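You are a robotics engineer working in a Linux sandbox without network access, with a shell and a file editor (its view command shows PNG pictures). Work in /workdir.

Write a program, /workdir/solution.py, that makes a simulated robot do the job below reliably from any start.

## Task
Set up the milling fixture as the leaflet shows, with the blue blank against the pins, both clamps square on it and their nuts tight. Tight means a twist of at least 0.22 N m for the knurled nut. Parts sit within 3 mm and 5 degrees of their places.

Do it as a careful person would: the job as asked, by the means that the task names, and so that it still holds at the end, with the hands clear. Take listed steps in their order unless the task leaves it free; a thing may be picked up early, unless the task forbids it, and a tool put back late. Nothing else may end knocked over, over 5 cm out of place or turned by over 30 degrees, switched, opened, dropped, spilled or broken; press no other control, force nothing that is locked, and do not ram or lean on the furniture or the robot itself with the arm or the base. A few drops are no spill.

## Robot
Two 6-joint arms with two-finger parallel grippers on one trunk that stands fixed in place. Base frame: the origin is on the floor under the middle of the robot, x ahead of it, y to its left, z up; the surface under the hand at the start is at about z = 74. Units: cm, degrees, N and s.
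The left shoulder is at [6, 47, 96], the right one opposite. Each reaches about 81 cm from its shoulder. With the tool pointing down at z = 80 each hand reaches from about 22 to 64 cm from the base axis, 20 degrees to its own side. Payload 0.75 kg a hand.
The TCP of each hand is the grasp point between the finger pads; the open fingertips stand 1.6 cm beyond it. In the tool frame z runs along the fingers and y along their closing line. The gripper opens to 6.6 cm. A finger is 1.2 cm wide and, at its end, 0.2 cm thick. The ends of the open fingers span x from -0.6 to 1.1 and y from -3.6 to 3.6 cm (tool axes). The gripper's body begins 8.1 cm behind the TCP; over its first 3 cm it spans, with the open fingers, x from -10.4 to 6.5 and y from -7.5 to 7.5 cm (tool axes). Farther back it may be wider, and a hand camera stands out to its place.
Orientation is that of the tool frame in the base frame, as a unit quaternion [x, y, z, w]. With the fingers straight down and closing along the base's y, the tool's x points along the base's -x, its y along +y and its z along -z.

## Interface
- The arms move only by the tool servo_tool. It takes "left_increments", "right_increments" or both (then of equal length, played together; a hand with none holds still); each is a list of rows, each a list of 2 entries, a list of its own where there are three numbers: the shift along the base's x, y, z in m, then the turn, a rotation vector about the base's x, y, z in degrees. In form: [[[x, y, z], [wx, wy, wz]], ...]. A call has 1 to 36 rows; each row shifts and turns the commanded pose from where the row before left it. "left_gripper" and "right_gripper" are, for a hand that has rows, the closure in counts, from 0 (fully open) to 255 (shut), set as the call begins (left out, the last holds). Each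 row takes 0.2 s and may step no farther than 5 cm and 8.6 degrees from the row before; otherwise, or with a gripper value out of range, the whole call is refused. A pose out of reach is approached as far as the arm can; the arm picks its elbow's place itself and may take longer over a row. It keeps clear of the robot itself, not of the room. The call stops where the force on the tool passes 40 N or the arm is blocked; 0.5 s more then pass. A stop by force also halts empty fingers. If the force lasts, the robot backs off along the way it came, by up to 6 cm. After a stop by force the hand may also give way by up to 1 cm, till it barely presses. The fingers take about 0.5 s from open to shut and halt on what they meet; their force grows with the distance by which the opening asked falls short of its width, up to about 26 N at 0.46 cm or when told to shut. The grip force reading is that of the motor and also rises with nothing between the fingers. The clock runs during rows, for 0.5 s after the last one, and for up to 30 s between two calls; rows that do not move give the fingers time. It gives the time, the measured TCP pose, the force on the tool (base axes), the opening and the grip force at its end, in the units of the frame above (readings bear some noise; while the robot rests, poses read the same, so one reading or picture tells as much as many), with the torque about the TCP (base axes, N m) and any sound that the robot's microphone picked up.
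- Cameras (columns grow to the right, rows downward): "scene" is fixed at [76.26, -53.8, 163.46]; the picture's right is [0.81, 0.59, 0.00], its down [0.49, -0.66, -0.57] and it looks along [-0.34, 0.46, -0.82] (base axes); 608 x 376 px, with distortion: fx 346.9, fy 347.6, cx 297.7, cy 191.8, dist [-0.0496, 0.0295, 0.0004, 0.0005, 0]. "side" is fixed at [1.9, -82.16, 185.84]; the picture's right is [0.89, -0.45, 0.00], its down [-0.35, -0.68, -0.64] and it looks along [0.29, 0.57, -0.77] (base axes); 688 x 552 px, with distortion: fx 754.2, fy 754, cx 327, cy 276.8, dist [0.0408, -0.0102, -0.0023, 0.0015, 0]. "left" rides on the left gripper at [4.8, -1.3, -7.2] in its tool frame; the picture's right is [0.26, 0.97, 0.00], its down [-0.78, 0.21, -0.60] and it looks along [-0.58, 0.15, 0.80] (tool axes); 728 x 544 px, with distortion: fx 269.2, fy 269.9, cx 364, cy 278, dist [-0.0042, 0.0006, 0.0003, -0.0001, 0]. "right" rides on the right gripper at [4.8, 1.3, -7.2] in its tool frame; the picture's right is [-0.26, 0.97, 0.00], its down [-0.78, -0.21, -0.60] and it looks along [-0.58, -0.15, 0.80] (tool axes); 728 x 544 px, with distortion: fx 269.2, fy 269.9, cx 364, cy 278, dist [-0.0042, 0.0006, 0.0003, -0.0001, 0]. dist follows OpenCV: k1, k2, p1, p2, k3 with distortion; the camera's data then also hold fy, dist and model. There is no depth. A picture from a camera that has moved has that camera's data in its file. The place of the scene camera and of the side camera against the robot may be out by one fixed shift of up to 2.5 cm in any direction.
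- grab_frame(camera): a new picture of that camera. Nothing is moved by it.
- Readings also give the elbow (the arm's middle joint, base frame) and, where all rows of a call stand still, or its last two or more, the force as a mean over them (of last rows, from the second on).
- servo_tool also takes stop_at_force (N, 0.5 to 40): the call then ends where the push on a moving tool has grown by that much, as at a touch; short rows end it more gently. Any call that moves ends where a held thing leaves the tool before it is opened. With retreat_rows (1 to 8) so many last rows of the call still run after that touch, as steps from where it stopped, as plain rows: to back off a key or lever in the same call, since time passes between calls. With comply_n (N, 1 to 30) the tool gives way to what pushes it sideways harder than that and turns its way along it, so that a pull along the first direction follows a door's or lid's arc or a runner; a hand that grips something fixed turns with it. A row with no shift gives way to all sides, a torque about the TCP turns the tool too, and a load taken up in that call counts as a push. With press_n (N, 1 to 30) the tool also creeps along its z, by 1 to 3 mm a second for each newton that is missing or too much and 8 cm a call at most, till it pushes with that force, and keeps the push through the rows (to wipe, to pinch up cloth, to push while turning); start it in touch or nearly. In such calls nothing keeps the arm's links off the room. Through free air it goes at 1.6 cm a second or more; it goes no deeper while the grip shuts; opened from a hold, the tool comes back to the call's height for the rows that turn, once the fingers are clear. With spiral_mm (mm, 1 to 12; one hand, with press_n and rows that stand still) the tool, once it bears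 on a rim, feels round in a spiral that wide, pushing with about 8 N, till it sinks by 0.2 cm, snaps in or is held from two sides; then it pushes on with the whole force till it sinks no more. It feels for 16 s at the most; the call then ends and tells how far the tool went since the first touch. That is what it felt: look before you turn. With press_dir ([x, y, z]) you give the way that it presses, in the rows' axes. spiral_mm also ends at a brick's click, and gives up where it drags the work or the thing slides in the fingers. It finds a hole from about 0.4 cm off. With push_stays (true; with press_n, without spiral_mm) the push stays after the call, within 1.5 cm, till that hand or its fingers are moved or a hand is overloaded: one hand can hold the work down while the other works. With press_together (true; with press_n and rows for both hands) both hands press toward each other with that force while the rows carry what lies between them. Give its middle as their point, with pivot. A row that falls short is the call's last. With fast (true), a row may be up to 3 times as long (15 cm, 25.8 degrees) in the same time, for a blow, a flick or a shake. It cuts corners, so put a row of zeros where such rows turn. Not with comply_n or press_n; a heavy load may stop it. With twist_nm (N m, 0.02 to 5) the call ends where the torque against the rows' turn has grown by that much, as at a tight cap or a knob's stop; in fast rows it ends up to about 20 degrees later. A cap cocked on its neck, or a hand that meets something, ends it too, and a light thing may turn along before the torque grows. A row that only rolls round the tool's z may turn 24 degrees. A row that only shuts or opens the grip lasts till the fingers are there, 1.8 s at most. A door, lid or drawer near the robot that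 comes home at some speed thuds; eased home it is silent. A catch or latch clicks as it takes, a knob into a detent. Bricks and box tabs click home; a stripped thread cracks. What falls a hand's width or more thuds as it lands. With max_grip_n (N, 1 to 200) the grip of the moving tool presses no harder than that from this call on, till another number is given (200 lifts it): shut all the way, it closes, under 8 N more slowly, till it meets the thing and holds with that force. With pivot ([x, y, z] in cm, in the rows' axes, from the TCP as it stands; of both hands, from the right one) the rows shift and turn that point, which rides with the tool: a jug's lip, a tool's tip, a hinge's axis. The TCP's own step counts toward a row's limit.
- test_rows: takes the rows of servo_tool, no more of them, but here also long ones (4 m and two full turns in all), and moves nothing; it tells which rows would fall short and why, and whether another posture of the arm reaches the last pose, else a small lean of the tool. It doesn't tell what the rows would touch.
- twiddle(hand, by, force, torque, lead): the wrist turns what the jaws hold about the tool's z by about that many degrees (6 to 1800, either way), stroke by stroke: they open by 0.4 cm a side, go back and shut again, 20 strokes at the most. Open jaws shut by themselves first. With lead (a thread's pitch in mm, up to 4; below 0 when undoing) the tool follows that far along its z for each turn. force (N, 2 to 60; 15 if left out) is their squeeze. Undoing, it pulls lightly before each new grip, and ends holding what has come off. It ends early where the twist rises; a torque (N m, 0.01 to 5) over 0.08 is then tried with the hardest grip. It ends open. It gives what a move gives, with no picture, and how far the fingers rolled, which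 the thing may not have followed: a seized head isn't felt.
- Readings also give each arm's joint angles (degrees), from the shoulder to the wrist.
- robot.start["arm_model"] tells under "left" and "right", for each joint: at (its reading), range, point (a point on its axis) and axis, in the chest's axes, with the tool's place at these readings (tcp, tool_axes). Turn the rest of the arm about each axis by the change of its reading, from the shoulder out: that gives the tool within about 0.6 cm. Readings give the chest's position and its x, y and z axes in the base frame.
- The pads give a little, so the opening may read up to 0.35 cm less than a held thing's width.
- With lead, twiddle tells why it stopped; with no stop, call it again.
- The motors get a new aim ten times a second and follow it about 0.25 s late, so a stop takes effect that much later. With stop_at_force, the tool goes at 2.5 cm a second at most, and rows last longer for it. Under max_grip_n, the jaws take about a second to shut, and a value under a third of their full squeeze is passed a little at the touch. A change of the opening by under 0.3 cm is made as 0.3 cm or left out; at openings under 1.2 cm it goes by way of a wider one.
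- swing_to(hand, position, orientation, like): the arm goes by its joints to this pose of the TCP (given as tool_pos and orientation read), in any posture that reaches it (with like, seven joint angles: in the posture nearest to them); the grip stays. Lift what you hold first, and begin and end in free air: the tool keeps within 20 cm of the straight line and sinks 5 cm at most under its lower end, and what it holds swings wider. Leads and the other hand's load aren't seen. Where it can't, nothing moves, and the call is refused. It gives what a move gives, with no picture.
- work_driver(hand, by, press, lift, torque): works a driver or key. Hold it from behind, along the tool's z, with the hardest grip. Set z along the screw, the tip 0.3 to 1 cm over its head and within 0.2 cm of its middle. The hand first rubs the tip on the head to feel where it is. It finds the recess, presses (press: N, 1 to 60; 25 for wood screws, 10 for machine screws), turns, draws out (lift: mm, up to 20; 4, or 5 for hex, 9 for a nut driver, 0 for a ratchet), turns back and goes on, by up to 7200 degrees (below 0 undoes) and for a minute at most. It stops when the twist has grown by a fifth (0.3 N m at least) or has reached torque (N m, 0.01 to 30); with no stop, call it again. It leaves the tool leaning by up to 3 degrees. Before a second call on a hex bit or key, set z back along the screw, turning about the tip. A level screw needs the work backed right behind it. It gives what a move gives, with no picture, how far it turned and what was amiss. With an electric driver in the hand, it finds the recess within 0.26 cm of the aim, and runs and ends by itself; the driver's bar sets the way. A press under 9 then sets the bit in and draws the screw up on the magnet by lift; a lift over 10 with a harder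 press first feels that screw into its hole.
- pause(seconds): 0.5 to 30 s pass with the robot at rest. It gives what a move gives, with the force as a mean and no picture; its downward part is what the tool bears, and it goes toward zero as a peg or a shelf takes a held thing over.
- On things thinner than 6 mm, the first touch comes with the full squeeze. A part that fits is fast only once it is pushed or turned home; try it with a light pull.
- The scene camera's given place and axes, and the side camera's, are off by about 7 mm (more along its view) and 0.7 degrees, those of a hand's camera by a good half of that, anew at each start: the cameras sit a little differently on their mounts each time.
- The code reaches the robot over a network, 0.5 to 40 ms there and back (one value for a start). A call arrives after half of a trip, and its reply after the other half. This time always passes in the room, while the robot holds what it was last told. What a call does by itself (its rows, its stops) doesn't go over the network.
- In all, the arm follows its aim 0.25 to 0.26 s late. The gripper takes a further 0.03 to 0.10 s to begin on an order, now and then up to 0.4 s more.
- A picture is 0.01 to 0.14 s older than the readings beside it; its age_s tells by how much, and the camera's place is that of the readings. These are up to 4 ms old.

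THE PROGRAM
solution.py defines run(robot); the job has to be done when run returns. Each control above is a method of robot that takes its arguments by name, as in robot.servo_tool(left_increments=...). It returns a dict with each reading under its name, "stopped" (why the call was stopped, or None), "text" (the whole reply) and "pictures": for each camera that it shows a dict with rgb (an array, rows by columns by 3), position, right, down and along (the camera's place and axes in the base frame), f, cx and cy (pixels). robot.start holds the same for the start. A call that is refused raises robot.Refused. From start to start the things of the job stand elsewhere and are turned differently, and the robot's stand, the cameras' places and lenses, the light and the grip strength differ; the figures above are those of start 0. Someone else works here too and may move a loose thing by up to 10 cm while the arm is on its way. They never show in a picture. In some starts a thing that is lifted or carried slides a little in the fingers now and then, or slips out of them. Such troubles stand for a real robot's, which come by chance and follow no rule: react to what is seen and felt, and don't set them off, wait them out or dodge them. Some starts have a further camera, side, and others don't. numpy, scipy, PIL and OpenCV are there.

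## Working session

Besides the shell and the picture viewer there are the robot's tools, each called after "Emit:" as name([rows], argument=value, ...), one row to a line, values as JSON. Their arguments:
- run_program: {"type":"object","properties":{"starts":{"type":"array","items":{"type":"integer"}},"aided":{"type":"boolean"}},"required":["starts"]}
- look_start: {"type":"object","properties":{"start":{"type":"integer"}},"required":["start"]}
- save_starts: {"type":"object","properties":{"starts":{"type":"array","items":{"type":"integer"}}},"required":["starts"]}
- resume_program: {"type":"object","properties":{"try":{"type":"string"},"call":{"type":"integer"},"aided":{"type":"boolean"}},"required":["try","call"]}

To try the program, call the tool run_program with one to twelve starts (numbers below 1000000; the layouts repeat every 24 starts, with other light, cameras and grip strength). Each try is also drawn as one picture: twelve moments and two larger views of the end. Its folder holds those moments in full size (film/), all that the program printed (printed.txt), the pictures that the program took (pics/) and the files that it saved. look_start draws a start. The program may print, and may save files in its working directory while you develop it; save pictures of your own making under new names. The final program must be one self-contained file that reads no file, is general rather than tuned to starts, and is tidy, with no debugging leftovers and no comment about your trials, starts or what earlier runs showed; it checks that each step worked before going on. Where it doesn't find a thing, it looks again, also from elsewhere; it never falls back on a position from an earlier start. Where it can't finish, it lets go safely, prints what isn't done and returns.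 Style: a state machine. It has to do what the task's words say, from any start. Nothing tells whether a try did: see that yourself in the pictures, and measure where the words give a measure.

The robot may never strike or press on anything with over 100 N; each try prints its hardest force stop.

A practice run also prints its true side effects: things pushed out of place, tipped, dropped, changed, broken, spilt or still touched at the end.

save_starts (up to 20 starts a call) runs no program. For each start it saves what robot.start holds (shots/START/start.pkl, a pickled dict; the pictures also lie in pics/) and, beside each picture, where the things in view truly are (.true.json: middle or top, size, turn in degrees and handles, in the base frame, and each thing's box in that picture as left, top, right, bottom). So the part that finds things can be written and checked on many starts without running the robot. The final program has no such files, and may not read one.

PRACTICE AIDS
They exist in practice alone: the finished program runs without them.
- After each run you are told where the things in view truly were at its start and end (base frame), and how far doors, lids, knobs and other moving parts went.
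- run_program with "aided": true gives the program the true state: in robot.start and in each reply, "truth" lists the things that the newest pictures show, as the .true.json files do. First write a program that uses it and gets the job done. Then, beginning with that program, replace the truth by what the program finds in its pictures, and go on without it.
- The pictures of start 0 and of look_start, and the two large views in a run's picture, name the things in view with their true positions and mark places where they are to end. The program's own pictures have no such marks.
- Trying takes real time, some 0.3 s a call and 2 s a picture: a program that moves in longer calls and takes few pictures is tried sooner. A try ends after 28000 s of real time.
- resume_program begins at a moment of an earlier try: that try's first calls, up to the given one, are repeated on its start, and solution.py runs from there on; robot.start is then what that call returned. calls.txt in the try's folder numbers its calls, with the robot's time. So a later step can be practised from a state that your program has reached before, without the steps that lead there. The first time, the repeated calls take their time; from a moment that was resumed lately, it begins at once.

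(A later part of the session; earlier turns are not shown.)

```bash
cd /workdir && cat src/60_job.py dev/hook.py dev/rec.py dev/t.py dev/x7.py
```

```text
# ---------------------------------------------------------------- the job

class State(enum.Enum):
    SURVEY = enum.auto()
    CHOOSE = enum.auto()
    SEARCH = enum.auto()
    RAKE = enum.auto()
    PICK = enum.auto()
    PLACE = enum.auto()
    THREAD = enum.auto()
    TIGHTEN = enum.auto()
    CHECK = enum.auto()
    RECOVER = enum.auto()
    FINISH = enum.auto()
    DONE = enum.auto()


class Job:
    """The state machine; each state is a method that gives the next state."""

    PATIENCE = 8

    def __init__(self, robot):
        self.link = Link(robot)
        self.arms = list(self.link.arms.values())
        self.world = self.hand = self.part = self.plan = self.lost_at = None
        self.hands, self.steps, self.seated = {}, [], []
        self.troubles = collections.Counter()
        self.state = State.SURVEY

    def run(self):
        while self.state is not State.DONE:
            try:
                self.state = getattr(self, self.state.name.lower())()
            except Trouble as trouble:
                print(f"{self.state.name.lower()}: {trouble}")
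                self.troubles[len(self.seated)] += 1
                self.troubles[self.part] += 1
                if self.state is State.FINISH:
                    self.state = State.DONE
                else:
                    self.state = State.RECOVER if self.troubles[len(self.seated)] < self.PATIENCE else State.FINISH

    @property
    def step(self):
        return self.steps[len(self.seated)]

    def use(self, arm):
        """Make one hand the working one, with the other out of its way."""
        for other in self.hands.values():
            if other.arm is not arm:
                other.park()
        self.hand = self.hands[arm]
        return self.hand

    def take_stock(self, views):
        """Find all things that are not yet in their places."""
        world = self.world
        world.things = world.of_kind("plate", "stud") + self.seated
        for kind, count in COUNTS.items():
            missing = count - len(world.of_kind(kind))
            if missing:
                world.things += find(world, views, kind, np.array([55, 0, world.bench]), (33, 59))[:missing]

    # ----- states

    def survey(self):
        """Calibrate both arms on the plate and look over the bench."""
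        survey, views = Survey(self.arms, BENCH), []
        for arm in self.arms:
            arm.swing(posted(arm, PARKED))
        for arm in self.arms:
            views += calibrate(arm, survey) + scan(arm, LOOKOUTS[1:])
        self.world = World(survey.plate)
        for arm in self.arms:
            arm.wood = wood_colour([arm.place(view) for view in views if view.arm is arm], self.world.bench)
        self.world.outline = bench_outline(self.world, views)
        self.hands = {arm: Hand(arm, self.world) for arm in self.arms}
        self.steps = leaflet_steps(survey.plate)
        self.take_stock(views)
        return State.CHOOSE

    def choose(self):
        """Pick the part for the leaflet's next step, and the way to get it there."""
        if len(self.seated) == len(self.steps):
            return State.FINISH
        kind, place = self.step
        loose = [part for part in self.world.of_kind(kind) if part not in self.seated]
        if not loose:
            return State.SEARCH
        loose.sort(key=lambda part: np.linalg.norm(part.middle - place.pose[:3, 3]) + 30 * (self.troubles[part] // 2))
        for self.part in loose:
            self.plan = plan_carry(self.world, self.arms, self.part, place)
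            if kind in PERIODS and (self.plan is None or self.plan.cost > 14):
                self.plan = plan_rake(self.world, self.arms, self.part) or self.plan
            if self.plan:
                return State.PICK if isinstance(self.plan, Carry) else State.RAKE
        self.world.things.remove(self.part)
        raise Trouble(f"no hand can get at the {kind}")

    def search(self):
        """Look for a missing part: first near where it was lost, then all over the bench."""
        kind, spot, self.lost_at = self.step[0], self.lost_at, None
        if spot is not None:
            hand, views = self.use(min(self.arms, key=lambda arm: np.linalg.norm(arm.shoulder - spot))), []
            for swivel in (0, 35, -35):
                tool = view_pose(hand.arm, spot, 24, hand.arm.bearing(spot) + swivel * DEG, 5 * DEG, self.world.bench + 14)
                if tool is not None:
                    hand.travel(tool)
                    views.append(hand.arm.look())
            found = find(self.world, views, kind, spot, (15, 15)) if views else []
            if found:
                self.world.things.append(found[0])
                return State.CHOOSE
        views = []
        for arm in self.arms:
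            self.use(arm).travel(posted(arm, LOOKOUTS[0]))
            views += [arm.look(), *scan(arm, LOOKOUTS[1:])]
        self.take_stock(views)
        if all(part in self.seated for part in self.world.of_kind(kind)):
            raise Trouble(f"no {kind} is to be seen")
        return State.CHOOSE

    def lose(self, part):
        self.lost_at = np.r_[part.middle[:2], self.world.bench]
        self.world.things.remove(part)
        return State.SEARCH

    def look_again(self, part):
        """Fit a resting part in a close picture; gives how it has moved, or None where it is not there."""
        before, view = part.pose, self.hand.look(part.middle)
        support = fit_resting(part, [view], self.world.bodies(part), 0.9, min(0.25, 0.8 / part.shape.radius))
        return part.pose @ inverse(before) if support > 0.27 else None

    def rake(self):
        """Draw a far part in with the shut fingers."""
        plan, part = self.plan, self.part
        hand = self.use(plan.arm)
        hand.travel(shifted(plan.start, HOVER * UP), **plan.arm.opened(0))
        change = self.look_again(part)
        if change is None:
            return self.lose(part)
        start = shifted(plan.start, carry(change, plan.start[:3, 3]) - plan.start[:3, 3])
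        plan.arm.line(start, 1.0)
        plan.arm.settle(start, 0.2)
        plan.arm.line(shifted(start, plan.stroke), 0.7, free=False)
        plan.arm.line(shifted(plan.arm.pose, -0.5 * unit(plan.stroke)), free=False)
        hand.lift(HOVER)
        part.pose = change @ plan.result
        return self.lose(part)

    def pick(self):
        """Go over the part, see that it is still there, and take it."""
        plan, part = self.plan, self.part
        hand, before = self.use(plan.arm), part.middle
        hand.travel(shifted(plan.pick, HOVER * UP), **plan.arm.opened(plan.opening))
        change = self.look_again(part)
        if change is None:
            return self.lose(part)
        tool = change @ plan.pick
        if np.linalg.norm(part.middle - before) > 0.8 or plan.arm.solve(tool, 3 * DEG) is None:
            return State.CHOOSE
        hand.take(part, tool)
        hand.lift(HOVER)
        return State.PLACE

    def place(self):
        """Bring the held part to its place, and let it go there."""
        hand, place, kind = self.hand, self.plan.place, self.part.kind
        final = place is self.step[1]
        aside = place.pose[:3, :3] @ [0.4, -0.4, 0] if final and kind == "blank" else np.zeros(3)
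        over = shifted(place.pose, aside + (place.entry + (0.8 if place.entry else 1.8)) * UP)
        hand.travel(hand.tool_for(shifted(over, 0.5 * UP), self.plan.drop))
        hand.align(over)
        if place.entry:
            hand.enter(place)
        if kind == "nut" and final:
            return State.THREAD
        if place.release:
            if hand.above(place) > place.release + 0.35:
                hand.bring(shifted(place.pose, place.release * UP))
        else:
            if final:
                hand.bring(shifted(place.pose, aside + 0.4 * UP))
                hand.arm.settle(hand.tool_for(shifted(place.pose, aside + 0.4 * UP), hand.arm.pose), [0.12, 0.12, 0.4])
            hand.arm.load = 0.0
            hand.bring(shifted(place.pose, aside - (0.1 if final else 0.3) * UP), 0.5)
            if aside.any():
                hand.bring(shifted(place.pose, -0.8 * aside - 0.1 * UP), 0.4)
                hand.arm.get_in_step()
        self.part.pose = place.pose if place.release else hand.held_pose
        hand.let_go(self.plan.leaving)
        hand.lift(HOVER)
        return State.CHECK

    def thread(self):
        """Start the held nut on its thread."""
        hand, place, nut = self.hand, self.plan.place, self.part
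        arm, position = hand.arm, hand.held_pose[:3, 3]
        heading = np.arctan2(-arm.pose[0, 1], arm.pose[1, 1])
        strokes = longest_strokes(self.world, arm, nut, place, inverse(arm.pose) @ frame(position, rot_z(heading)))
        now = np.abs(wrap(strokes.headings - heading)).argmin()
        log(' first arc', np.ptp(strokes.headings) / DEG, now, hand.above(place), arm.force)
        position = np.r_[place.pose[:2, 3], position[2] - 0.15]
        arm.follow(strokes.path(position, strokes.headings[now::-1]), free=False)
        log(' back', hand.above(place), arm.force, self.link.reading[arm.side + "_ft_torque"])
        arm.follow(strokes.path(position - 0.1 * UP, strokes.headings), free=False)
        log(' forth', hand.above(place), arm.force, self.link.reading[arm.side + "_ft_torque"])
        hand.measure_grasp(hand.look(position))
        nut.pose = frame(np.r_[place.pose[:2, 3], hand.held_pose[2, 3]])
        hand.let_go(NUT_OPENING)
        hand.lift(HOVER)
        if self.look_again(nut) is None:
            self.lose(nut)
            raise Trouble("the nut did not stay on its stud")
        return State.TIGHTEN

    def tighten(self):
        """Turn the nut down, stroke by stroke, until it is tight."""
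        place, nut = self.plan.place, self.part
        ways = [longest_strokes(self.world, arm, nut, place, hold.pose) for arm in self.arms for hold in holds_of("nut")]
        strokes = max(ways, key=lambda way: len(way.headings))
        arm, hand = strokes.arm, self.use(strokes.arm)
        position = np.r_[place.pose[:2, 3], nut.pose[2, 3]]
        start = strokes.tool(position, strokes.headings[0])
        log(' arc', arm.side, np.ptp(strokes.headings) / DEG, desc(start))
        hand.travel(shifted(start, HOVER * UP), **arm.opened(NUT_OPENING))
        arm.line(start, 1.0)
        for count in range(40):
            self.look_again(nut)
            position[2] = nut.pose[2, 3]
            nut.pose = frame(position)
            arm.grip(0)
            try:
                arm.follow(strokes.path(position, strokes.headings), free=False, twist_nm=TIGHT)
            except Stopped as stop:
                log(' STOP', stop)
            log(' stroke', count, position[2] - place.pose[2, 3], desc(arm.pose), arm.width, arm.force, self.link.reading[arm.side + "_ft_torque"])
            if not arm.in_step:
                break
            arm.grip(NUT_OPENING)
            arm.follow(strokes.path(position, strokes.headings[::-1]))
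        arm.get_in_step()
        hand.let_go(NUT_OPENING)
        hand.lift(HOVER)
        return State.CHECK

    def check(self):
        """See whether the part rests where it was put."""
        part, place = self.part, self.plan.place
        part.pose = place.pose
        if self.look_again(part) is None:
            self.lose(part)
            raise Trouble(f"the {part.kind} is not where it was put")
        if place is self.step[1]:
            if not sits(part, place):
                raise Trouble(f"the {part.kind} does not sit in its place")
            self.seated.append(part)
        if place.release:
            part.pose = place.pose
        return State.CHOOSE

    def recover(self):
        """After any trouble: get the hand clear, then go on with the part if it is still held, or look for it."""
        hand = self.hand
        if hand is None:
            return State.SURVEY
        hand.arm.get_in_step()
        if hand.holds():
            hand.lift(HOVER)
            return State.PLACE
        part = hand.part
        if part:
            part.pose = hand.held_pose
            hand.let_go(hand.arm.width + 1)
        hand.lift(HOVER)
        return self.lose(part) if part else State.CHOOSE

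    def finish(self):
        """Let go, take the hands away and tell what is not done."""
        for kind, _ in self.steps[len(self.seated):]:
            print(f"not done: a {kind} is not in its place")
        for hand in self.hands.values():
            if hand.part:
                hand.let_go(hand.arm.width + 1)
                hand.lift(HOVER)
            hand.park()
        return State.DONE


def run(robot):
    Job(robot).run()

# ---- development only: logging hooks
def desc(T):
    return f"{T[:3,3].round(2)} h{np.arctan2(-T[0,1],T[1,1])/DEG:.0f} l{np.arctan2(-T[2,0],-T[2,2])/DEG:.0f}"
def wrapfn(owner,name,after=None,before=None):
    f=getattr(owner,name) if owner else globals()[name]
    def g(*a,**k):
        b=before(*a,**k) if before else None
        r=f(*a,**k)
        if after: after(r,b,*a,**k)
        return r
    setattr(owner,name,g) if owner else globals().__setitem__(name,g)
LAST={}
def hook():
    def st(name):
        f=getattr(Job,name)
        def g(job):
            if name in('choose','thread','tighten'): save(job)
            t0=time.process_time()
            try: r=f(job)
            except Trouble as e: log('!!! TROUBLE',name,e); raise
            if name=='choose' and r is State.PICK: p=job.plan; log('=====',len(job.seated),job.part.kind,job.part.middle,p.arm.side,f'cost {p.cost:.1f} open {p.opening:.1f}/{p.leaving:.1f}','pick',desc(p.pick),'drop',desc(p.drop),'' if p.place is job.step[1] else 'RELAY',f'cpu {time.process_time()-t0:.0f}')
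            elif name=='choose' and r is State.RAKE: p=job.plan; log('===== RAKE',job.part.kind,job.part.middle,p.arm.side,p.cost,desc(p.start),p.stroke)
            elif name in('survey','search'): log(name,'->',r.name,job.world.plate[:3,3],[(t.kind,*t.middle.round(1).tolist()) for t in job.world.things[3:] if t not in job.seated and (name=='survey' or t.kind==job.step[0])])
            elif name in('recover','finish','rake') or r is State.SEARCH: log(name,'->',r.name)
            return r
        setattr(Job,name,g)
    for s in State:
        if s.name!='DONE': st(s.name.lower())
    wrapfn(Arm,'look',lambda v,b,a:(setattr(v,'n',REC.n),LAST.update(view=v)))
    wrapfn(None,'refine',lambda r,b,*a,**k:LAST.update(support=r[1]))
    def la(r,b,job,part):
        v=LAST['view']; s=LAST['support']; t=twist(b,part.pose); log(' see',job.state.name,part.kind,f'{s:.2f}',mm(t[:3]),f'{t[5]/DEG:.1f}','trim',mm(job.hand.arm.trim))
        draw(v,[(part.shape,part.pose)],part.middle,half=70 if part.shape.radius<3 else 200,scale=2.9 if part.shape.radius<3 else 1.015,text=f'{job.state.name} {s:.2f}')
    wrapfn(Job,'look_again',la,lambda job,part:part.pose)
    f=Hand.measure_grasp
    def mg(h,v):
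        b=h.grasp
        try: f(h,v)
        finally:
            t=twist(b,h.grasp); s=LAST['support']; log(' held',f'{s:.2f}',mm(carry(h.grasp@inverse(b),FINGERTIP)-FINGERTIP),(t[3:]/DEG).round(1),'trim',mm(h.arm.trim),'w',h.arm.width)
            sh=h.part.shape; draw(v,[(sh,v.tool@h.grasp)],carry(v.tool,FINGERTIP),half=70 if sh.radius<3 else 200,scale=2.9 if sh.radius<3 else 1.015,text=f'held {s:.2f}')
    Hand.measure_grasp=mg
    def off(h,pose): return mm((h.held_pose-pose)[:3,3]),(twist(h.tool_for(pose,h.arm.pose),h.arm.pose)[3:]/DEG).round(1),'F',h.arm.force
    wrapfn(Hand,'align',lambda r,b,h,p:log(' aligned',*off(h,p)))
    wrapfn(Hand,'bring',lambda r,b,h,p,*a,**k:log(' brought',*off(h,p)))
    wrapfn(Hand,'enter',lambda r,b,h,p:log(' entered',*off(h,p.pose)))
    wrapfn(Hand,'take',lambda r,b,h,p,t:log(' took',mm((carry(h.arm.pose,FINGERTIP)-carry(t,FINGERTIP))@t[:3,:3]),'w',h.arm.width))
    wrapfn(Hand,'travel',lambda r,b,h,g,**k:log(' at',mm((h.arm.pose-g)[:3,3])) if np.abs((h.arm.pose-g)[:3,3]).max()>.35 else 0)
    wrapfn(Arm,'press',lambda r,b,a,*x,**k:log(' press',mm((a.pose-b)[:3,3]),a.link.reading['stopped'][:60] if a.link.reading['stopped'] else None),lambda a,*x,**k:a.pose)
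def go(job):
    try: job.run()
    except Exception: log(traceback.format_exc()); print(traceback.format_exc())
def run(robot):
    global REC
    REC=Rec(robot); hook(); go(Job(REC))

# ---- development only
import pickle, time, sys, zlib, base64, traceback
class Rec:
    """records every call"""
    def __init__(s,robot,first=0): s.r=robot; s.start=robot.start; s.Refused=robot.Refused; s.n=first; s.f=open('calls.pkl','wb'); pickle.dump(('start',first,{},{k:v for k,v in robot.start.items()}),s.f); s.t=0
    def __getattr__(s,name):
        def f(**kw):
            r=getattr(s.r,name)(**kw); s.n+=1; s.t=r.get('time',s.t)
            d=dict(r); d['pictures']={c:{k:v for k,v in p.items() if k!='rgb'} for c,p in r.get('pictures',{}).items()}
            pickle.dump((name,s.n,kw,d),s.f); s.f.flush(); return r
        return f
LOG=None; REC=None
def log(*a):
    global LOG
    if LOG is None: LOG=open('log.txt','w')
    np.set_printoptions(precision=2,suppress=True,linewidth=200)
    print(f'[{REC.n if REC else 0} {REC.t if REC else 0:.0f}]',*[round(x,2) if isinstance(x,float) else x for x in a],file=LOG,flush=True)

# ---- development only: helpers for experiments
SHOTS=[]; CLASSES=('Arm','Link','View','Survey','Thing','World','Job','Hold','Place','Carry','Shove','Step','Hand','State','Strokes')
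def draw(view,items,centre,half=70,scale=2.9,text=''):
    c=view.project(centre); M=np.array([[scale,0,(half-c[0])*scale],[0,scale,(half-c[1])*scale]]); n=int(2*half*scale)
    im=cv2.warpAffine(view.rgb,M,(n,n),flags=cv2.INTER_CUBIC); im=np.uint8(255*(im/255)**.75)
    for k,(shape,pose) in enumerate(items):
        for p in (Trace(view,shape,pose).pixels@M[:,:2].T+M[:,2])[::2]: cv2.circle(im,(int(p[0]*16),int(p[1]*16)),16,[(0,255,0),(255,0,255)][k%2],-1,cv2.LINE_AA,4)
    text=f'{REC.n} {text}'; cv2.putText(im,text,(4,16),0,.5,(0,0,0),3); cv2.putText(im,text,(4,16),0,.5,(255,255,0),1)
    cv2.imwrite(f'dbg_{REC.n:04d}_{len(SHOTS):03d}.jpg',im[...,::-1]); SHOTS.append(1)
class Pick(pickle.Pickler):
    def persistent_id(s,o):
        if isinstance(o,Rec): return 'robot'
        for k,v in [*SHAPES.items(),*FINGERS.items()]:
            if o is v: return ('shape',k)
class Unpick(pickle.Unpickler):
    def persistent_load(s,i): return REC if i=='robot' else {**SHAPES,**FINGERS}[i[1]]
    def find_class(s,m,n): return globals()[n] if n in CLASSES else super().find_class(m,n)
def save(obj,name=''):
    import io
    main=sys.modules.setdefault(Arm.__module__,type(sys)('m'))
    for n in CLASSES:
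        if n in globals(): setattr(main,n,globals()[n])
    f=io.BytesIO(); Pick(f).dump(obj); open(f'state_{REC.n:04d}{name}.pkz','wb').write(zlib.compress(f.getvalue()))
def load(data):
    import io
    obj=Unpick(io.BytesIO(zlib.decompress(data))).load()
    for a in (obj[0] if isinstance(obj,tuple) else obj.link).arms.values(): 
        a.__dict__.setdefault('trim',np.zeros(3))
        if a.__dict__.pop('sense',None) is not None: a.lag=np.array([[0, 0.3, 0, 0], [-1.28, 0.18, 0.58, -0.9], [-0.6, 0.3, 0.15, -1.0],[-0.9, 0.15, 0, -2], [-0.6, 0.1, 0, -2], [0, 0.3, 0, 0]])*DEG
    return obj
def resume(robot,path,n):
    global REC
    REC=Rec(robot,n); obj=load(open('/workdir/runs/'+path,'rb').read()); link=obj[0] if isinstance(obj,tuple) else obj.link
    if 'left_tool_pos' in robot.start: link.reading=robot.start; [a.update() for a in link.arms.values()]
    return obj
def truth_things(world,s):
    import glob,json
    th={}
    for f in glob.glob(f'/workdir/shots/{s}/pics/*.true.json'):
        for t in json.load(open(f))['things']: th[(t['name'],tuple(t['centre']))]=t
    for t in th.values():
        k={'rest button':'button','locating pin':'pin','heel post':'post','blued blank':'blank','strap clamp':'clamp','thick washer':'washer','knurled nut':'nut','pin stand':'stand','washer board':'board'}[t['name']]
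        R=rot_z((t['yaw']+(90 if k in('blank','clamp') else 0))*DEG)
        P=frame([*t['centre'][:2],t['foot_top_z'][0]-74+world.bench],R)@frame([-SHAPES[k].middle[0],0,0])
        world.things.append(Thing(k,P))
def mm(v): return (np.array(v)*10).round(1)
def run(robot):
    job=resume(robot,'015_start5/state_0419.pkz',472); W=job.world; nut=job.part; place=job.plan.place; link=job.link
    L,R=job.arms; pos=place.pose[:3,3].copy(); nut.pose=frame(pos); holds=holds_of('nut')
    for a in job.arms: a.in_step=False
    def head(a): return np.arctan2(-a.pose[0,1],a.pose[1,1])
    def rep(t,S):
        a=S.arm; r=link.reading; p=(a.pose@S.hold)[:3,3]; M=np.array(r[a.side+'_ft_torque'])+np.cross((a.pose[:3,3]-pos)/100,a.force)
        log(t,f'h{head(a)/DEG:.1f} lag{wrap(np.arctan2(-a.aim[0,1],a.aim[1,1])-np.arctan2(-chain(a.shoulder,a.q)[0][0,1],chain(a.shoulder,a.q)[0][1,1]))/DEG:.1f}',mm((p-pos)@a.pose[:3,:3]),'Tz',r[a.side+'_ft_torque'][2],f'{M[2]:.2f}',a.force,a.width,(r['stopped'] or '')[:70],[l for l in r['text'].split('\n') if 'icro' in l or 'sound' in l] or '')
    def go(S,h1,**o):
        h0=S.h; n=max(1,int(np.ceil(abs(h1-h0)/(7.5*DEG))))
        try: S.arm.follow(S.path(pos,np.linspace(h0,h1,n+1)[1:]),free=False,**o); S.h=h1; return False
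        except Stopped as e: S.h=h0+wrap(head(S.arm)-(h0+h1)/2)+(h1-h0)/2; return True
    def tz(S): return link.reading[S.arm.side+'_ft_torque'][2]
    def regrip(S,h):
        S.arm.grip(NUT_OPENING); go(S,h); S.arm.settle(S.tool(pos,h),.1); S.arm.grip(0)
    def undo(S,total):
        regrip(S,S.headings[-3])
        for k in range(6): go(S,S.h+2*DEG); rep(' undo',S)
        if go(S,S.h+total*DEG,twist_nm=.2): rep(' undo stop',S)
        rep(' undone',S)
    def to(S):
        h=job.use(S.arm); h.travel(shifted(S.tool(pos,S.headings[0]),HOVER*UP),**S.arm.opened(NUT_OPENING)); S.arm.line(S.tool(pos,S.headings[0]),1); S.h=S.headings[0]
    def away(S): S.arm.grip(NUT_OPENING); job.hands[S.arm].lift(HOVER)
    def ang():
        r=REC.grab_frame(camera='left'); t=[t for t in r['truth'] if 'nut' in t['name'] and t['centre'][2]>79] if isinstance(r['truth'],list) else r['truth']
        if not LAST: LAST['x']=1; log(t)
        try: return t[0]['yaw'],t[0]['centre'][2]
        except Exception: return None
    def rp(t,S):
        a=S.arm; r=link.reading; p=(a.pose@S.hold)[:3,3]; x=(t,f'h{head(a)/DEG:.1f} x{mm((p-pos)@a.pose[:3,:3])[0]}',r[a.side+'_ft_torque'][2],a.width,r[a.side+'_gripper_force'],'STOP' if r['stopped'] else ''); log(*x,ang())
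    try:
        V=longest_strokes(W,L,nut,place,holds[0].pose); V.h=V.headings[0]; L.get_in_step(); L.settle(V.tool(pos,V.h),.1); L.grip(0); rp('start',V)
        for k in range(22):
            go(V,V.h-8*DEG); rp('in',V)
            if tz(V)>.22: break
        for k in range(12): go(V,V.h-3*DEG); rp('more',V)
        for k in range(3): regrip(V,V.headings[8]); go(V,V.h-24*DEG); rp('24',V)
        regrip(V,V.headings[8]); go(V,V.h-30*DEG,twist_nm=.2); rp('stop.2',V)
        regrip(V,V.headings[30]); rp('regrip',V)
        for k in range(16): go(V,V.h+4*DEG); rp('undo',V)
        L.grip(NUT_OPENING); go(V,V.headings[8],max_grip_n=24); L.grip(0); L.send([],rest=3); rp('weak',V)
        go(V,V.h-90*DEG,twist_nm=.12); rp('stop.12',V)
        for k in range(4): regrip(V,V.headings[8]); L.send([],rest=3); go(V,V.h-24*DEG); rp('24 weak',V)
        for k in range(2): regrip(V,V.headings[8]); L.send([],rest=3); go(V,V.h-24*DEG,press_n=10,press_dir=[0,0,-1]); L.in_step=False; rp('24 weak pressed',V)
        go(V,V.h+1*DEG,max_grip_n=200); regrip(V,V.headings[30]); go(V,V.h+60*DEG); rp('undone',V); away(V)
        S=longest_strokes(W,L,nut,place,holds[6].pose); to(S)
        for k in range(6): regrip(S,S.headings[4]); go(S,S.h-24*DEG); rp('24 leaned',S)
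        away(S)
    except Exception: log(traceback.format_exc())
```

View /workdir/start0/pics/000_side.png

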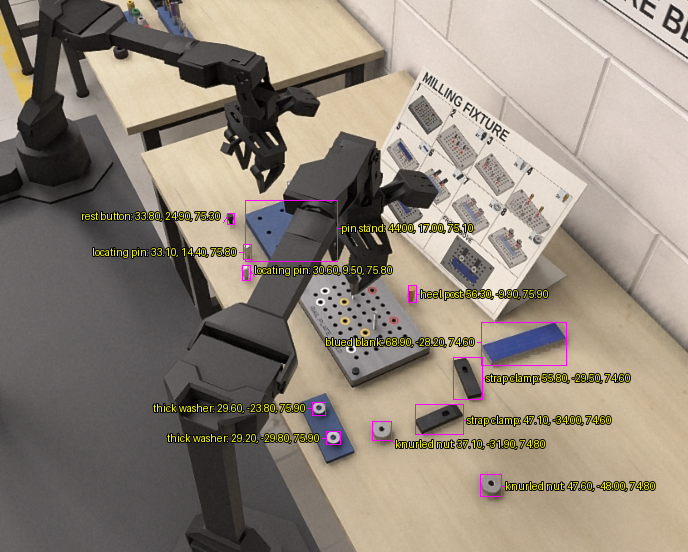

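```bash
cd /workdir && ls runs | tail -30 && cat dev/an.py dev/ld.py dev/dry.py dev/lay2.py dev/sheet.py && head -c 6000 runs/015_start2/log.txt
```

```text
007_start4
007_start7
008_start7
009_start4
009_start7
010_start4
010_start7
011_start7
012_start7
013_start0
013_start1
013_start10
013_start11
013_start2
013_start3
013_start4
013_start5
013_start6
013_start7
013_start8
013_start9
014_start7
015_start0
015_start11
015_start2
015_start5
015_start7
015_start9
016_start5
017_start5
# an.py run... : anomalies only
import sys,re
for run in sys.argv[1:]:
    print('#####',run); head=None; last=None; rep=0
    for l in open(f'/workdir/runs/{run}/log.txt'):
        l=l.rstrip(); show=False
        if '=====' in l: head=l; show='RAKE' in l
        elif '!!!' in l or 'Traceback' in l or 'Error' in l or 'search ->' in l or 'STOP' in l or 'NOTE' in l: show=True
        else:
            m=re.search(r'(held|see \w+ \w+) (-?[\d.]+) \[([^\]]*)\]',l)
            if m:
                v=[abs(float(x)) for x in m.group(3).split()]; show=float(m.group(2))<.4 or max(v)>3.5
        if show:
            if head and head is not l: print(re.sub(r' open \S+| cpu \d+','',head)[:150]); 
            head=None; print('  ',l[:135])
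import sys,pickle,glob,json; sys.path.insert(0,'/workdir/dev')
import sol as S
from sol import *
np.set_printoptions(precision=2,suppress=True,linewidth=200)
def calls(run):
    f=open(f'/workdir/runs/{run}/calls.pkl','rb'); out=[]
    try:
        while True: out.append(pickle.load(f))
    except EOFError: return out
def getview(path):
    v=View.__new__(View); v.__dict__.update(pickle.load(open(path+'.pkl','rb'))); v.field=None
    if 'fingers' not in v.__dict__: v.fingers=fingers_at(v.tool,v.opening)
    return v
def joint_log(run,side,first=None):
    C=calls(run)
    class R: start=C[0][3] if first is None else first; Refused=KeyError
    l=Link(R()); a=l.arms[side]; rows=[]
    for name,n,kw,r in C[1:]:
        if name=='swing_to' and kw['hand']==side: a.aim=from_quaternion(kw['position'],kw['orientation'])
        for s,w in kw.get(side+'_increments',[]): a.aim=twisted(a.aim,np.r_[np.array(s)*100,np.array(w)*DEG])
        if 'time' in r:
            l.reading=r; a.update()
            if side+'_increments' in kw: rows.append((n,len(kw[side+'_increments']),joints_at(a.shoulder,a.aim)/DEG,a.q/DEG,a.force))
    return rows

def draw(view,shape,pose,bodies=(),half=60,scale=3.4,centre=None,col=(0,255,0)):
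    c=view.project(carry(pose,shape.middle)) if centre is None else np.array(centre,float)
    M=np.array([[scale,0,(half-c[0])*scale],[0,scale,(half-c[1])*scale]]); n=int(2*half*scale)
    im=cv2.warpAffine(view.rgb,M,(n,n),flags=cv2.INTER_CUBIC)
    t=Trace(view,shape,pose,bodies)
    for p in t.pixels@M[:,:2].T+M[:,2]: cv2.circle(im,(int(p[0]*16),int(p[1]*16)),18,col,-1,cv2.LINE_AA,4)
    return im
def sheet(ims,cols,out='/tmp/m.png'):
    ims=list(ims); H=max(i.shape[0] for i in ims);W=max(i.shape[1] for i in ims)
    ims=[cv2.copyMakeBorder(i,0,H-i.shape[0],0,W-i.shape[1],0) for i in ims]
    while len(ims)%cols: ims.append(ims[0]*0)
    cv2.imwrite(out,np.vstack([np.hstack(ims[i:i+cols]) for i in range(0,len(ims),cols)])[...,::-1])
def label(im,t):
    cv2.putText(im,t,(4,16),0,.5,(0,0,0),3); cv2.putText(im,t,(4,16),0,.5,(255,255,0),1); return im
def picture(run,n,side): 
    return cv2.imread(f'/workdir/runs/{run}/pics/{n:03d}_{side}.png')[...,::-1].copy()
def surveyed(run):
    link,survey,views=S.load(open(sorted(glob.glob(f'/workdir/runs/{run}/state_*.pkz'))[0],'rb').read())
    for side in ('left','right'):
        fs=sorted(glob.glob(f'/workdir/runs/{run}/pics/*_{side}.png'))[1:]
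        for v,f in zip([v for v in views if v.arm.side==side],fs): v.rgb=cv2.imread(f)[...,::-1].copy(); v.field=None
    return link,survey,views
# dry run: kinematic fake robot, vision stubbed -> catches code errors and shows plans
import sys,os,glob,pickle; os.makedirs('/tmp/dry',exist_ok=True); os.chdir('/tmp/dry')
src=open('/workdir/solution.py').read()
import types; M=types.ModuleType('solm'); sys.modules['solm']=M; exec(compile(src,'/workdir/solution.py','exec'),M.__dict__)
from solm import *
import numpy as np
def dry(run):
    link,survey,views=M.load(open(sorted(glob.glob(f'/workdir/runs/{run}/state_*.pkz'))[0],'rb').read())
    pl,out,th=pickle.load(open(f'/tmp/w_{run}.pkl','rb')); W=World(pl); W.outline=out; W.things=[Thing(*t) for t in th]
    class R: n=0; t=0
    M.REC=R
    job=Job.__new__(Job); init=Link; M.Link=lambda r:link; job.__init__(None); M.Link=init
    job.world=W; job.hands={a:Hand(a,W) for a in job.arms}; job.steps=leaflet_steps(pl); job.state=State.CHOOSE
    def follow(a,path,free=True,**o):
        R.n+=1; R.t+=.2*len(path)+.5; a.q=path[-1]; a.in_step=True
        if a.side+'_gripper' in o: a.width=6.6*(1-o[a.side+'_gripper']/255)
        if 'twist_nm' in o: a.in_step=False; raise Stopped('twist')
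    Arm.follow=follow
    def grip(a,w): a.width=max(w,WIDTHS[job.part.kind]-.15); R.t+=1
    Arm.grip=grip; Arm.get_in_step=lambda a:None; Arm.nudge=lambda a,g:setattr(a,'q',g); Arm.press=lambda *a,**k:None
    Hand.look=lambda h,t:None; Hand.measure_grasp=lambda h,v:None; Job.look_again=lambda j,p:np.eye(4)
    def search(j): W.things.append(j.part); return State.CHOOSE
    Job.search=search; M.save=lambda j:None
    ch=Job.choose; out=[]
    def choose(j):
        r=ch(j)
        if R.t>3000: return State.DONE
        if r is State.PICK: p=j.plan; out.append(f"{j.part.kind[:2]}{p.arm.side[0].upper()}{np.arctan2(-p.pick[2,0],-p.pick[2,2])/DEG:.0f}"+(f'({p.cost:.0f})' if p.cost>4 else '')+('' if p.place is j.step[1] else '>h' if p.place.entry else '>f'))
        if r is State.RAKE: out.append('rake')
        return r
    Job.choose=choose; cl=Hand.clearance; gaps=[]
    t0=time.time(); job.run(); Job.choose=ch
    print(run,f'{time.time()-t0:.0f}s sim {R.t:.0f}',' '.join(out),flush=True)
for r in sys.argv[1:]: dry(r)
import sys,time; sys.path.insert(0,'/workdir/dev')
from t12 import *
def getworld(run):
    f=f'/tmp/w_{run}.pkl'
    if not os.path.exists(f):
        link,survey,views,W=detect(run); pickle.dump((W.plate,W.outline,[(t.kind,t.pose) for t in W.things]),open(f,'wb'))
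    link,survey,views=S.load(open(sorted(glob.glob(f'/workdir/runs/{run}/state_*.pkz'))[0],'rb').read())
    pl,out,th=pickle.load(open(f,'rb')); W=World(pl); W.outline=out; W.things=[Thing(*t) for t in th]
    return list(link.arms.values()),W
def lean_of(T): return np.arctan2(T[2,0],-T[2,2])/-DEG
def simulate(arms,W,name):
    line=''; t0=time.time(); done=set()
    for kind,goal in leaflet_steps(W.plate):
        loose=[t for t in W.of_kind(kind) if t not in done]; part=min(loose,key=lambda t:np.linalg.norm(t.middle-goal.pose[:3,3]))
        line+=f' {kind[:2]}'
        for i in range(5):
            c=plan_carry(W,arms,part,goal)
            if kind in('blank','clamp') and (c is None or c.cost>14):
                r=plan_rake(W,arms,part)
                if r: line+=f'[rake {r.cost:.1f} l{lean_of(r.start):.0f} {np.linalg.norm(r.stroke):.0f}cm]'; part.pose=r.result; continue
            if c is None: line+='[NONE d=%.0f]'%min(np.hypot(*(part.middle-a.shoulder)[:2]) for a in arms); break
            line+=f'{c.arm.side[0].upper()}{lean_of(c.pick):.0f}'+(f'/{lean_of(c.drop):.0f}' if abs(lean_of(c.drop)-lean_of(c.pick))>3 else '')+(f'({c.cost:.0f})' if i==0 and c.cost>3.5 else '')
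            part.pose=c.place.pose
            if c.place is goal: break
            line+='>'+('h' if c.place.entry else 'f')
        part.pose=goal.pose; done.add(part)
    print(name,W.plate[:2,3].round(),f'{time.time()-t0:.0f}s',line,flush=True)
if __name__=='__main__':
    for r in sys.argv[1:]: simulate(*getworld(r),r)
import sys,glob,cv2,numpy as np
# sheet.py run first_call last_call [cols] [scale]
run,a,b=sys.argv[1],int(sys.argv[2]),int(sys.argv[3]); cols=int(sys.argv[4]) if len(sys.argv)>4 else 6; sc=float(sys.argv[5]) if len(sys.argv)>5 else 4/cols
fs=[f for f in sorted(glob.glob(f'/workdir/runs/{run}/dbg_*.jpg')) if a<=int(f.split('dbg_')[1][:4])<=b]
ims=[cv2.resize(cv2.imread(f),(int(406*sc),int(406*sc)),interpolation=cv2.INTER_AREA) for f in fs]
while len(ims)%cols: ims.append(ims[0]*0)
cv2.imwrite('/tmp/m.png',np.vstack([np.hstack(ims[i:i+cols]) for i in range(0,len(ims),cols)])); print(len(fs))
[58 79] survey -> CHOOSE [45.6 10.1 76.4] [('leaflet', 81.0, 12.7, 87.3), ('stand', 44.6, 37.0, 75.1), ('board', 32.8, -18.2, 74.8), ('blank', 62.6, -2.3, 74.6), ('clamp', 47.3, -8.6, 74.6), ('clamp', 55.2, -19.5, 74.6), ('nut', 44.5, -31.3, 74.8), ('nut', 61.1, -23.9, 74.9), ('washer', 31.2, -15.7, 75.9), ('washer', 34.5, -20.7, 75.9), ('post', 57.3, 20.8, 76.0), ('post', 27.5, 27.0, 76.1), ('button', 52.4, 26.5, 75.4), ('button', 34.4, 17.2, 75.4), ('button', 33.3, 52.7, 75.4), ('pin', 30.1, 16.2, 75.9), ('pin', 29.3, 23.1, 75.9), ('pin', 30.8, 37.1, 75.9)]
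[58 79] ===== 0 button [34.38 17.21 75.4 ] left cost 1.6 open 2.8/2.5 pick [34.64 16.94 77.03] h-45 l0 drop [44.97 14.   78.35] h-15 l0  cpu 1
[60 99]  see PICK button 0.75 [ 1.  -0.4 -2.1] 0.0 trim [ 0.3 -0.  -0.2]
[64 104]  took [-0.8 -0.5 -0.1] w 1.24
[67 108]  held 0.51 [-0.6 -0.2  0.3] [ 0.2  3.6 -0. ] trim [-0.1 -0.  -0.1] w 1.24
[68 111]  aligned [-0.4  0.5 -1.4] [ 0.1  0.1 -0. ] F [ 5.7 -3.5 -2.5]
[69 112]  brought [0.4 0.3 2.3] [-0.1 -0.5 -0. ] F [ 0.  -0.4  3. ]
[70 112]  held 0.49 [ 0.2 -0.1 -0.3] [-0.1  0.4  0. ] trim [-0.1 -0.  -0. ] w 1.24
[70 112]  entered [ 0.   0.3 11.2] [ 0.1 -0.2 -0. ] F [ 0.  -0.4  3. ]
[71 113]  brought [0.5 0.1 1.1] [ 0.  -0.3  0. ] F [ 0.7 -0.9  2.8]
[74 115]  see CHECK button 0.66 [ 0.8 -0.2 -0.6] 0.0 trim [0.1 0.2 0.2]
[74 115] ===== 1 button [52.36 26.48 75.43] left cost 1.6 open 2.8/2.5 pick [52.69 26.29 77.06] h-30 l0 drop [42.86  9.83 78.35] h-45 l0  cpu 1
[76 120]  see PICK button 0.80 [ 0.5 -0.1 -1.1] 0.0 trim [0. 0. 0.]
[78 123]  took [ 0.5  1.2 -0.3] w 1.24
[81 128]  held 0.51 [-0.6 -0.3  1.7] [0.1 3.6 0. ] trim [-0.  -0.1 -0.3] w 1.24
[82 130]  aligned [ 0.4  0.4 -0.7] [ 0.3  0.1 -0. ] F [ 5.4 -2.9 -2.4]
[83 131]  brought [ 0.7 -0.1  0.8] [ 0.1 -0.2 -0. ] F [0.  0.  1.8]
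[84 131]  held 0.45 [ 0.2 -0.1 -0.3] [-0.1  0.4  0. ] trim [-0.1 -0.1 -0.1] w 1.24
[84 131]  entered [0.3 0.1 9.6] [ 0.4 -0.   0. ] F [0.  0.  1.8]
[85 133]  brought [ 0.5 -0.1  0.7] [ 0.1 -0.2 -0. ] F [ 0.1 -0.8  2.9]
[88 135]  see CHECK button 0.67 [ 0.5 -0.3 -0.6] 0.0 trim [-0.3 -0.1 -0.1]
[88 135] ===== 2 button [33.31 52.66 75.37] left cost 1.6 open 2.8/2.5 pick [33.68 52.76 77.  ] h15 l0 drop [44.96  6.   78.35] h-15 l0  cpu 1
[89 140]  at [-3.9 -0.  -0.4]
[90 140]  see PICK button 0.80 [-0.1 -0.2 -0.1] 0.0 trim [0. 0. 0.]
[93 144]  took [-1.9 -0.5 -0.7] w 1.24
[96 151]  held 0.50 [-2.2 -0.2  2.6] [ 0.2  4.  -0. ] trim [-0.1  0.   0.1] w 1.24
[97 153]  aligned [ 0.4  0.6 -1.7] [ 0.  0. -0.] F [ 4.4 -3.3 -1.7]
[98 154]  brought [ 1.  -0.6  2.2] [-0.1 -0.1 -0. ] F [ 1.  -0.3  3.9]
[99 154]  held 0.43 [ 0.5 -0.  -0.8] [-0.1  0.1  0. ] trim [-0.2 -0.1 -0.2] w 1.24
[99 154]  entered [ 0.4 -0.5 11.1] [ 0.1 -0.   0. ] F [ 1.  -0.3  3.9]
[100 156]  brought [ 0.8 -0.1  1.5] [ 0.1 -0.1  0. ] F [0.9 1.4 1.8]
[103 158]  see CHECK button 0.65 [ 0.8  0.  -1.2] 0.0 trim [-0.2 -0.1  0.2]
[103 158] ===== 3 pin [30.1  16.18 75.9 ] left cost 0.0 open 2.8/2.5 pick [30.29 15.85 77.51] h-60 l0 drop [42.87 17.83 78.85] h-45 l0  cpu 0
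[105 162]  see PICK pin 0.53 [-0.2  0.2  0.5] 0.0 trim [0. 0. 0.]
[108 166]  took [-1.8 -1.1 -1.9] w 1.24
[111 171]  held 0.48 [-2.1 -0.4  1.5] [-0.1  1.3  0. ] trim [-0.1 -0.2  0.1] w 1.24
[113 173]  aligned [-0.3 -0.4 -0. ] [-0.3  0.   0. ] F [ 3.7 -3.1 -2.6]
[114 174]  brought [-0.3 -0.2 -0.6] [-0.  -0.1 -0. ] F [ 0.  -0.5  1.1]
[115 174]  held 0.54 [ 0.7 -0.3 -1.7] [-0.1 -1.1 -0. ] trim [ 0.  -0.3 -0. ] w 1.24
[115 174]  entered [-0.5 -0.2  9.5] [-0.7 -1.  -0. ] F [ 0.  -0.5  1.1]
[116 176]  brought [-0.2 -0.2  0.2] [ 0.1 -0.   0. ] F [-3.3  2.6  1.8]
[119 178]  see CHECK pin 0.65 [-0.1  0.1  0.8] 0.0 trim [ 0.2 -0.1  0. ]
[119 178] ===== 4 pin [29.28 23.13 75.92] left cost 0.1 open 2.8/2.5 pick [29.55 22.86 77.53] h-45 l0 drop [40.5  15.73 78.85] h-105 l0  cpu 0
[121 182]  see PICK pin 0.55 [ 0.3  0.1 -1.1] 0.0 trim [0. 0. 0.]
[123 185]  took [1.3 0.  1.3] w 1.24
[126 190]  held 0.49 [ 0.2 -0.4  0.4] [0.1 1.2 0. ] trim [ 0.1 -0.3 -0. ] w 1.24
[127 192]  aligned [-0.5  0.2  0.5] [ 0.4 -0.1  0. ] F [ 0.2 -0.9  1.8]
[128 193]  brought [-0.1  0.2 -0.6] [ 0.3 -0.1  0. ] F [-0.4 -0.8  0.7]
[129 193]  held 0.54 [ 0.3 -0.2 -0.7] [-0.  -0.8  0. ] trim [ 0.2 -0.6 -0.3] w 1.24
[129 193]  entered [-0.1  0.   8.4] [-0.5  0.1 -0. ] F [-0.4 -0.8  0.7]
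[130 195]  brought [ 0.3 -0.2  0.4] [-0.3  0.  -0. ] F [-3.6  4.6  1.4]
[133 197]  see CHECK pin 0.67 [-0.  -0.3  0.5] 0.0 trim [-0.2 -0.3 -0.2]
[133 197] ===== 5 pin [30.8  37.13 75.92] left cost 0.0 open 2.8/2.5 pick [31.13 36.94 77.53] h-30 l0 drop [40.78  3.77 78.85] h-60 l0  cpu 0
[135 202]  see PICK pin 0.52 [ 0.1  0.3 -0. ] 0.0 trim [0. 0. 0.]
[139 206]  took [ 1.9 -0.4 -0. ] w 1.24
[142 212]  held 0.45 [-0.2 -0.3  2.5] [-0.   1.9  0. ] trim [-0.4 -0.2  0.4] w 1.24
[144 215]  aligned [-0.7 -0.6 -0.7] [-0.3  0.   0. ] F [ 5.6 -6.4 -1.5]
[145 216]  brought [ 0.  -0.2  1.3] [-0.4 -0.1  0. ] F [ 0.7 -0.8  0.7]
[146 216]  held 0.47 [ 0.5 -0.2 -1.1] [-0.2 -1.1  0. ] trim [-0.5 -0.3  0.1] w 1.24
[146 216]  entered [-0.1 -0.3 10.6] [-1.2 -0.8  0. ] F [ 0.7 -0.8  0.7]
[147 218]  brought [-0.1 -0.4  2.4] [-0.3 -0.1  0. ] F [-4.6  4.8  0.1]
[150 220]  see CHECK pin 0.58 [ 0.  -0.  -0.2] 0.0 trim [ 0.1 -0.1  0.2]
[150 220] ===== 6 post [57.26 20.83 76.01] left cost 0.0 open 2.8/2.5 pick [57.43 20.72 77.77] h-30 l10 drop [50.78 13.99 79.09] h-30 l10  cpu 0
[152 224]  see PICK post 0.78 [ 0.2 -0.3 -0.2] 0.0 trim [0. 0. 0.]
[155 228]  took [-0.6 -0.5  1.5] w 1.24
[158 232]  held 0.71 [-0.8 -0.3  1.9] [ 0.3  3.6 -0.1] trim [-0.1 -0.1 -0.2] w 1.24
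[159 234]  aligned [-0.2  0.6 -0.5] [0.1 0.2 0. ] F [ 5.4 -4.  -2.4]
[160 236]  brought [ 0.4 -0.   0.9] [ 0.1 -0.2 -0. ] F [0.9 0.1 1.5]
[161 236]  held 0.76 [ 0.3 -0.1 -0.5] [-0.1 -0.5  0. ] trim [-0.1 -0.2 -0.4] w 1.24
[161 236]  entered [ 0.3 -0.   9.5] [-0.1 -0.7 -0. ] F [0.9 0.1 1.5]
[162 237]  brought [ 0.6 -0.1  2.1] [ 0.  -0.3 -0. ] F [-4.4  3.5  1.6]
[165 239]  see CHECK post 0.81 [ 1.6 -0.5 -1.9] 0.0 trim [ 0.1 -0.  -0.1]
```

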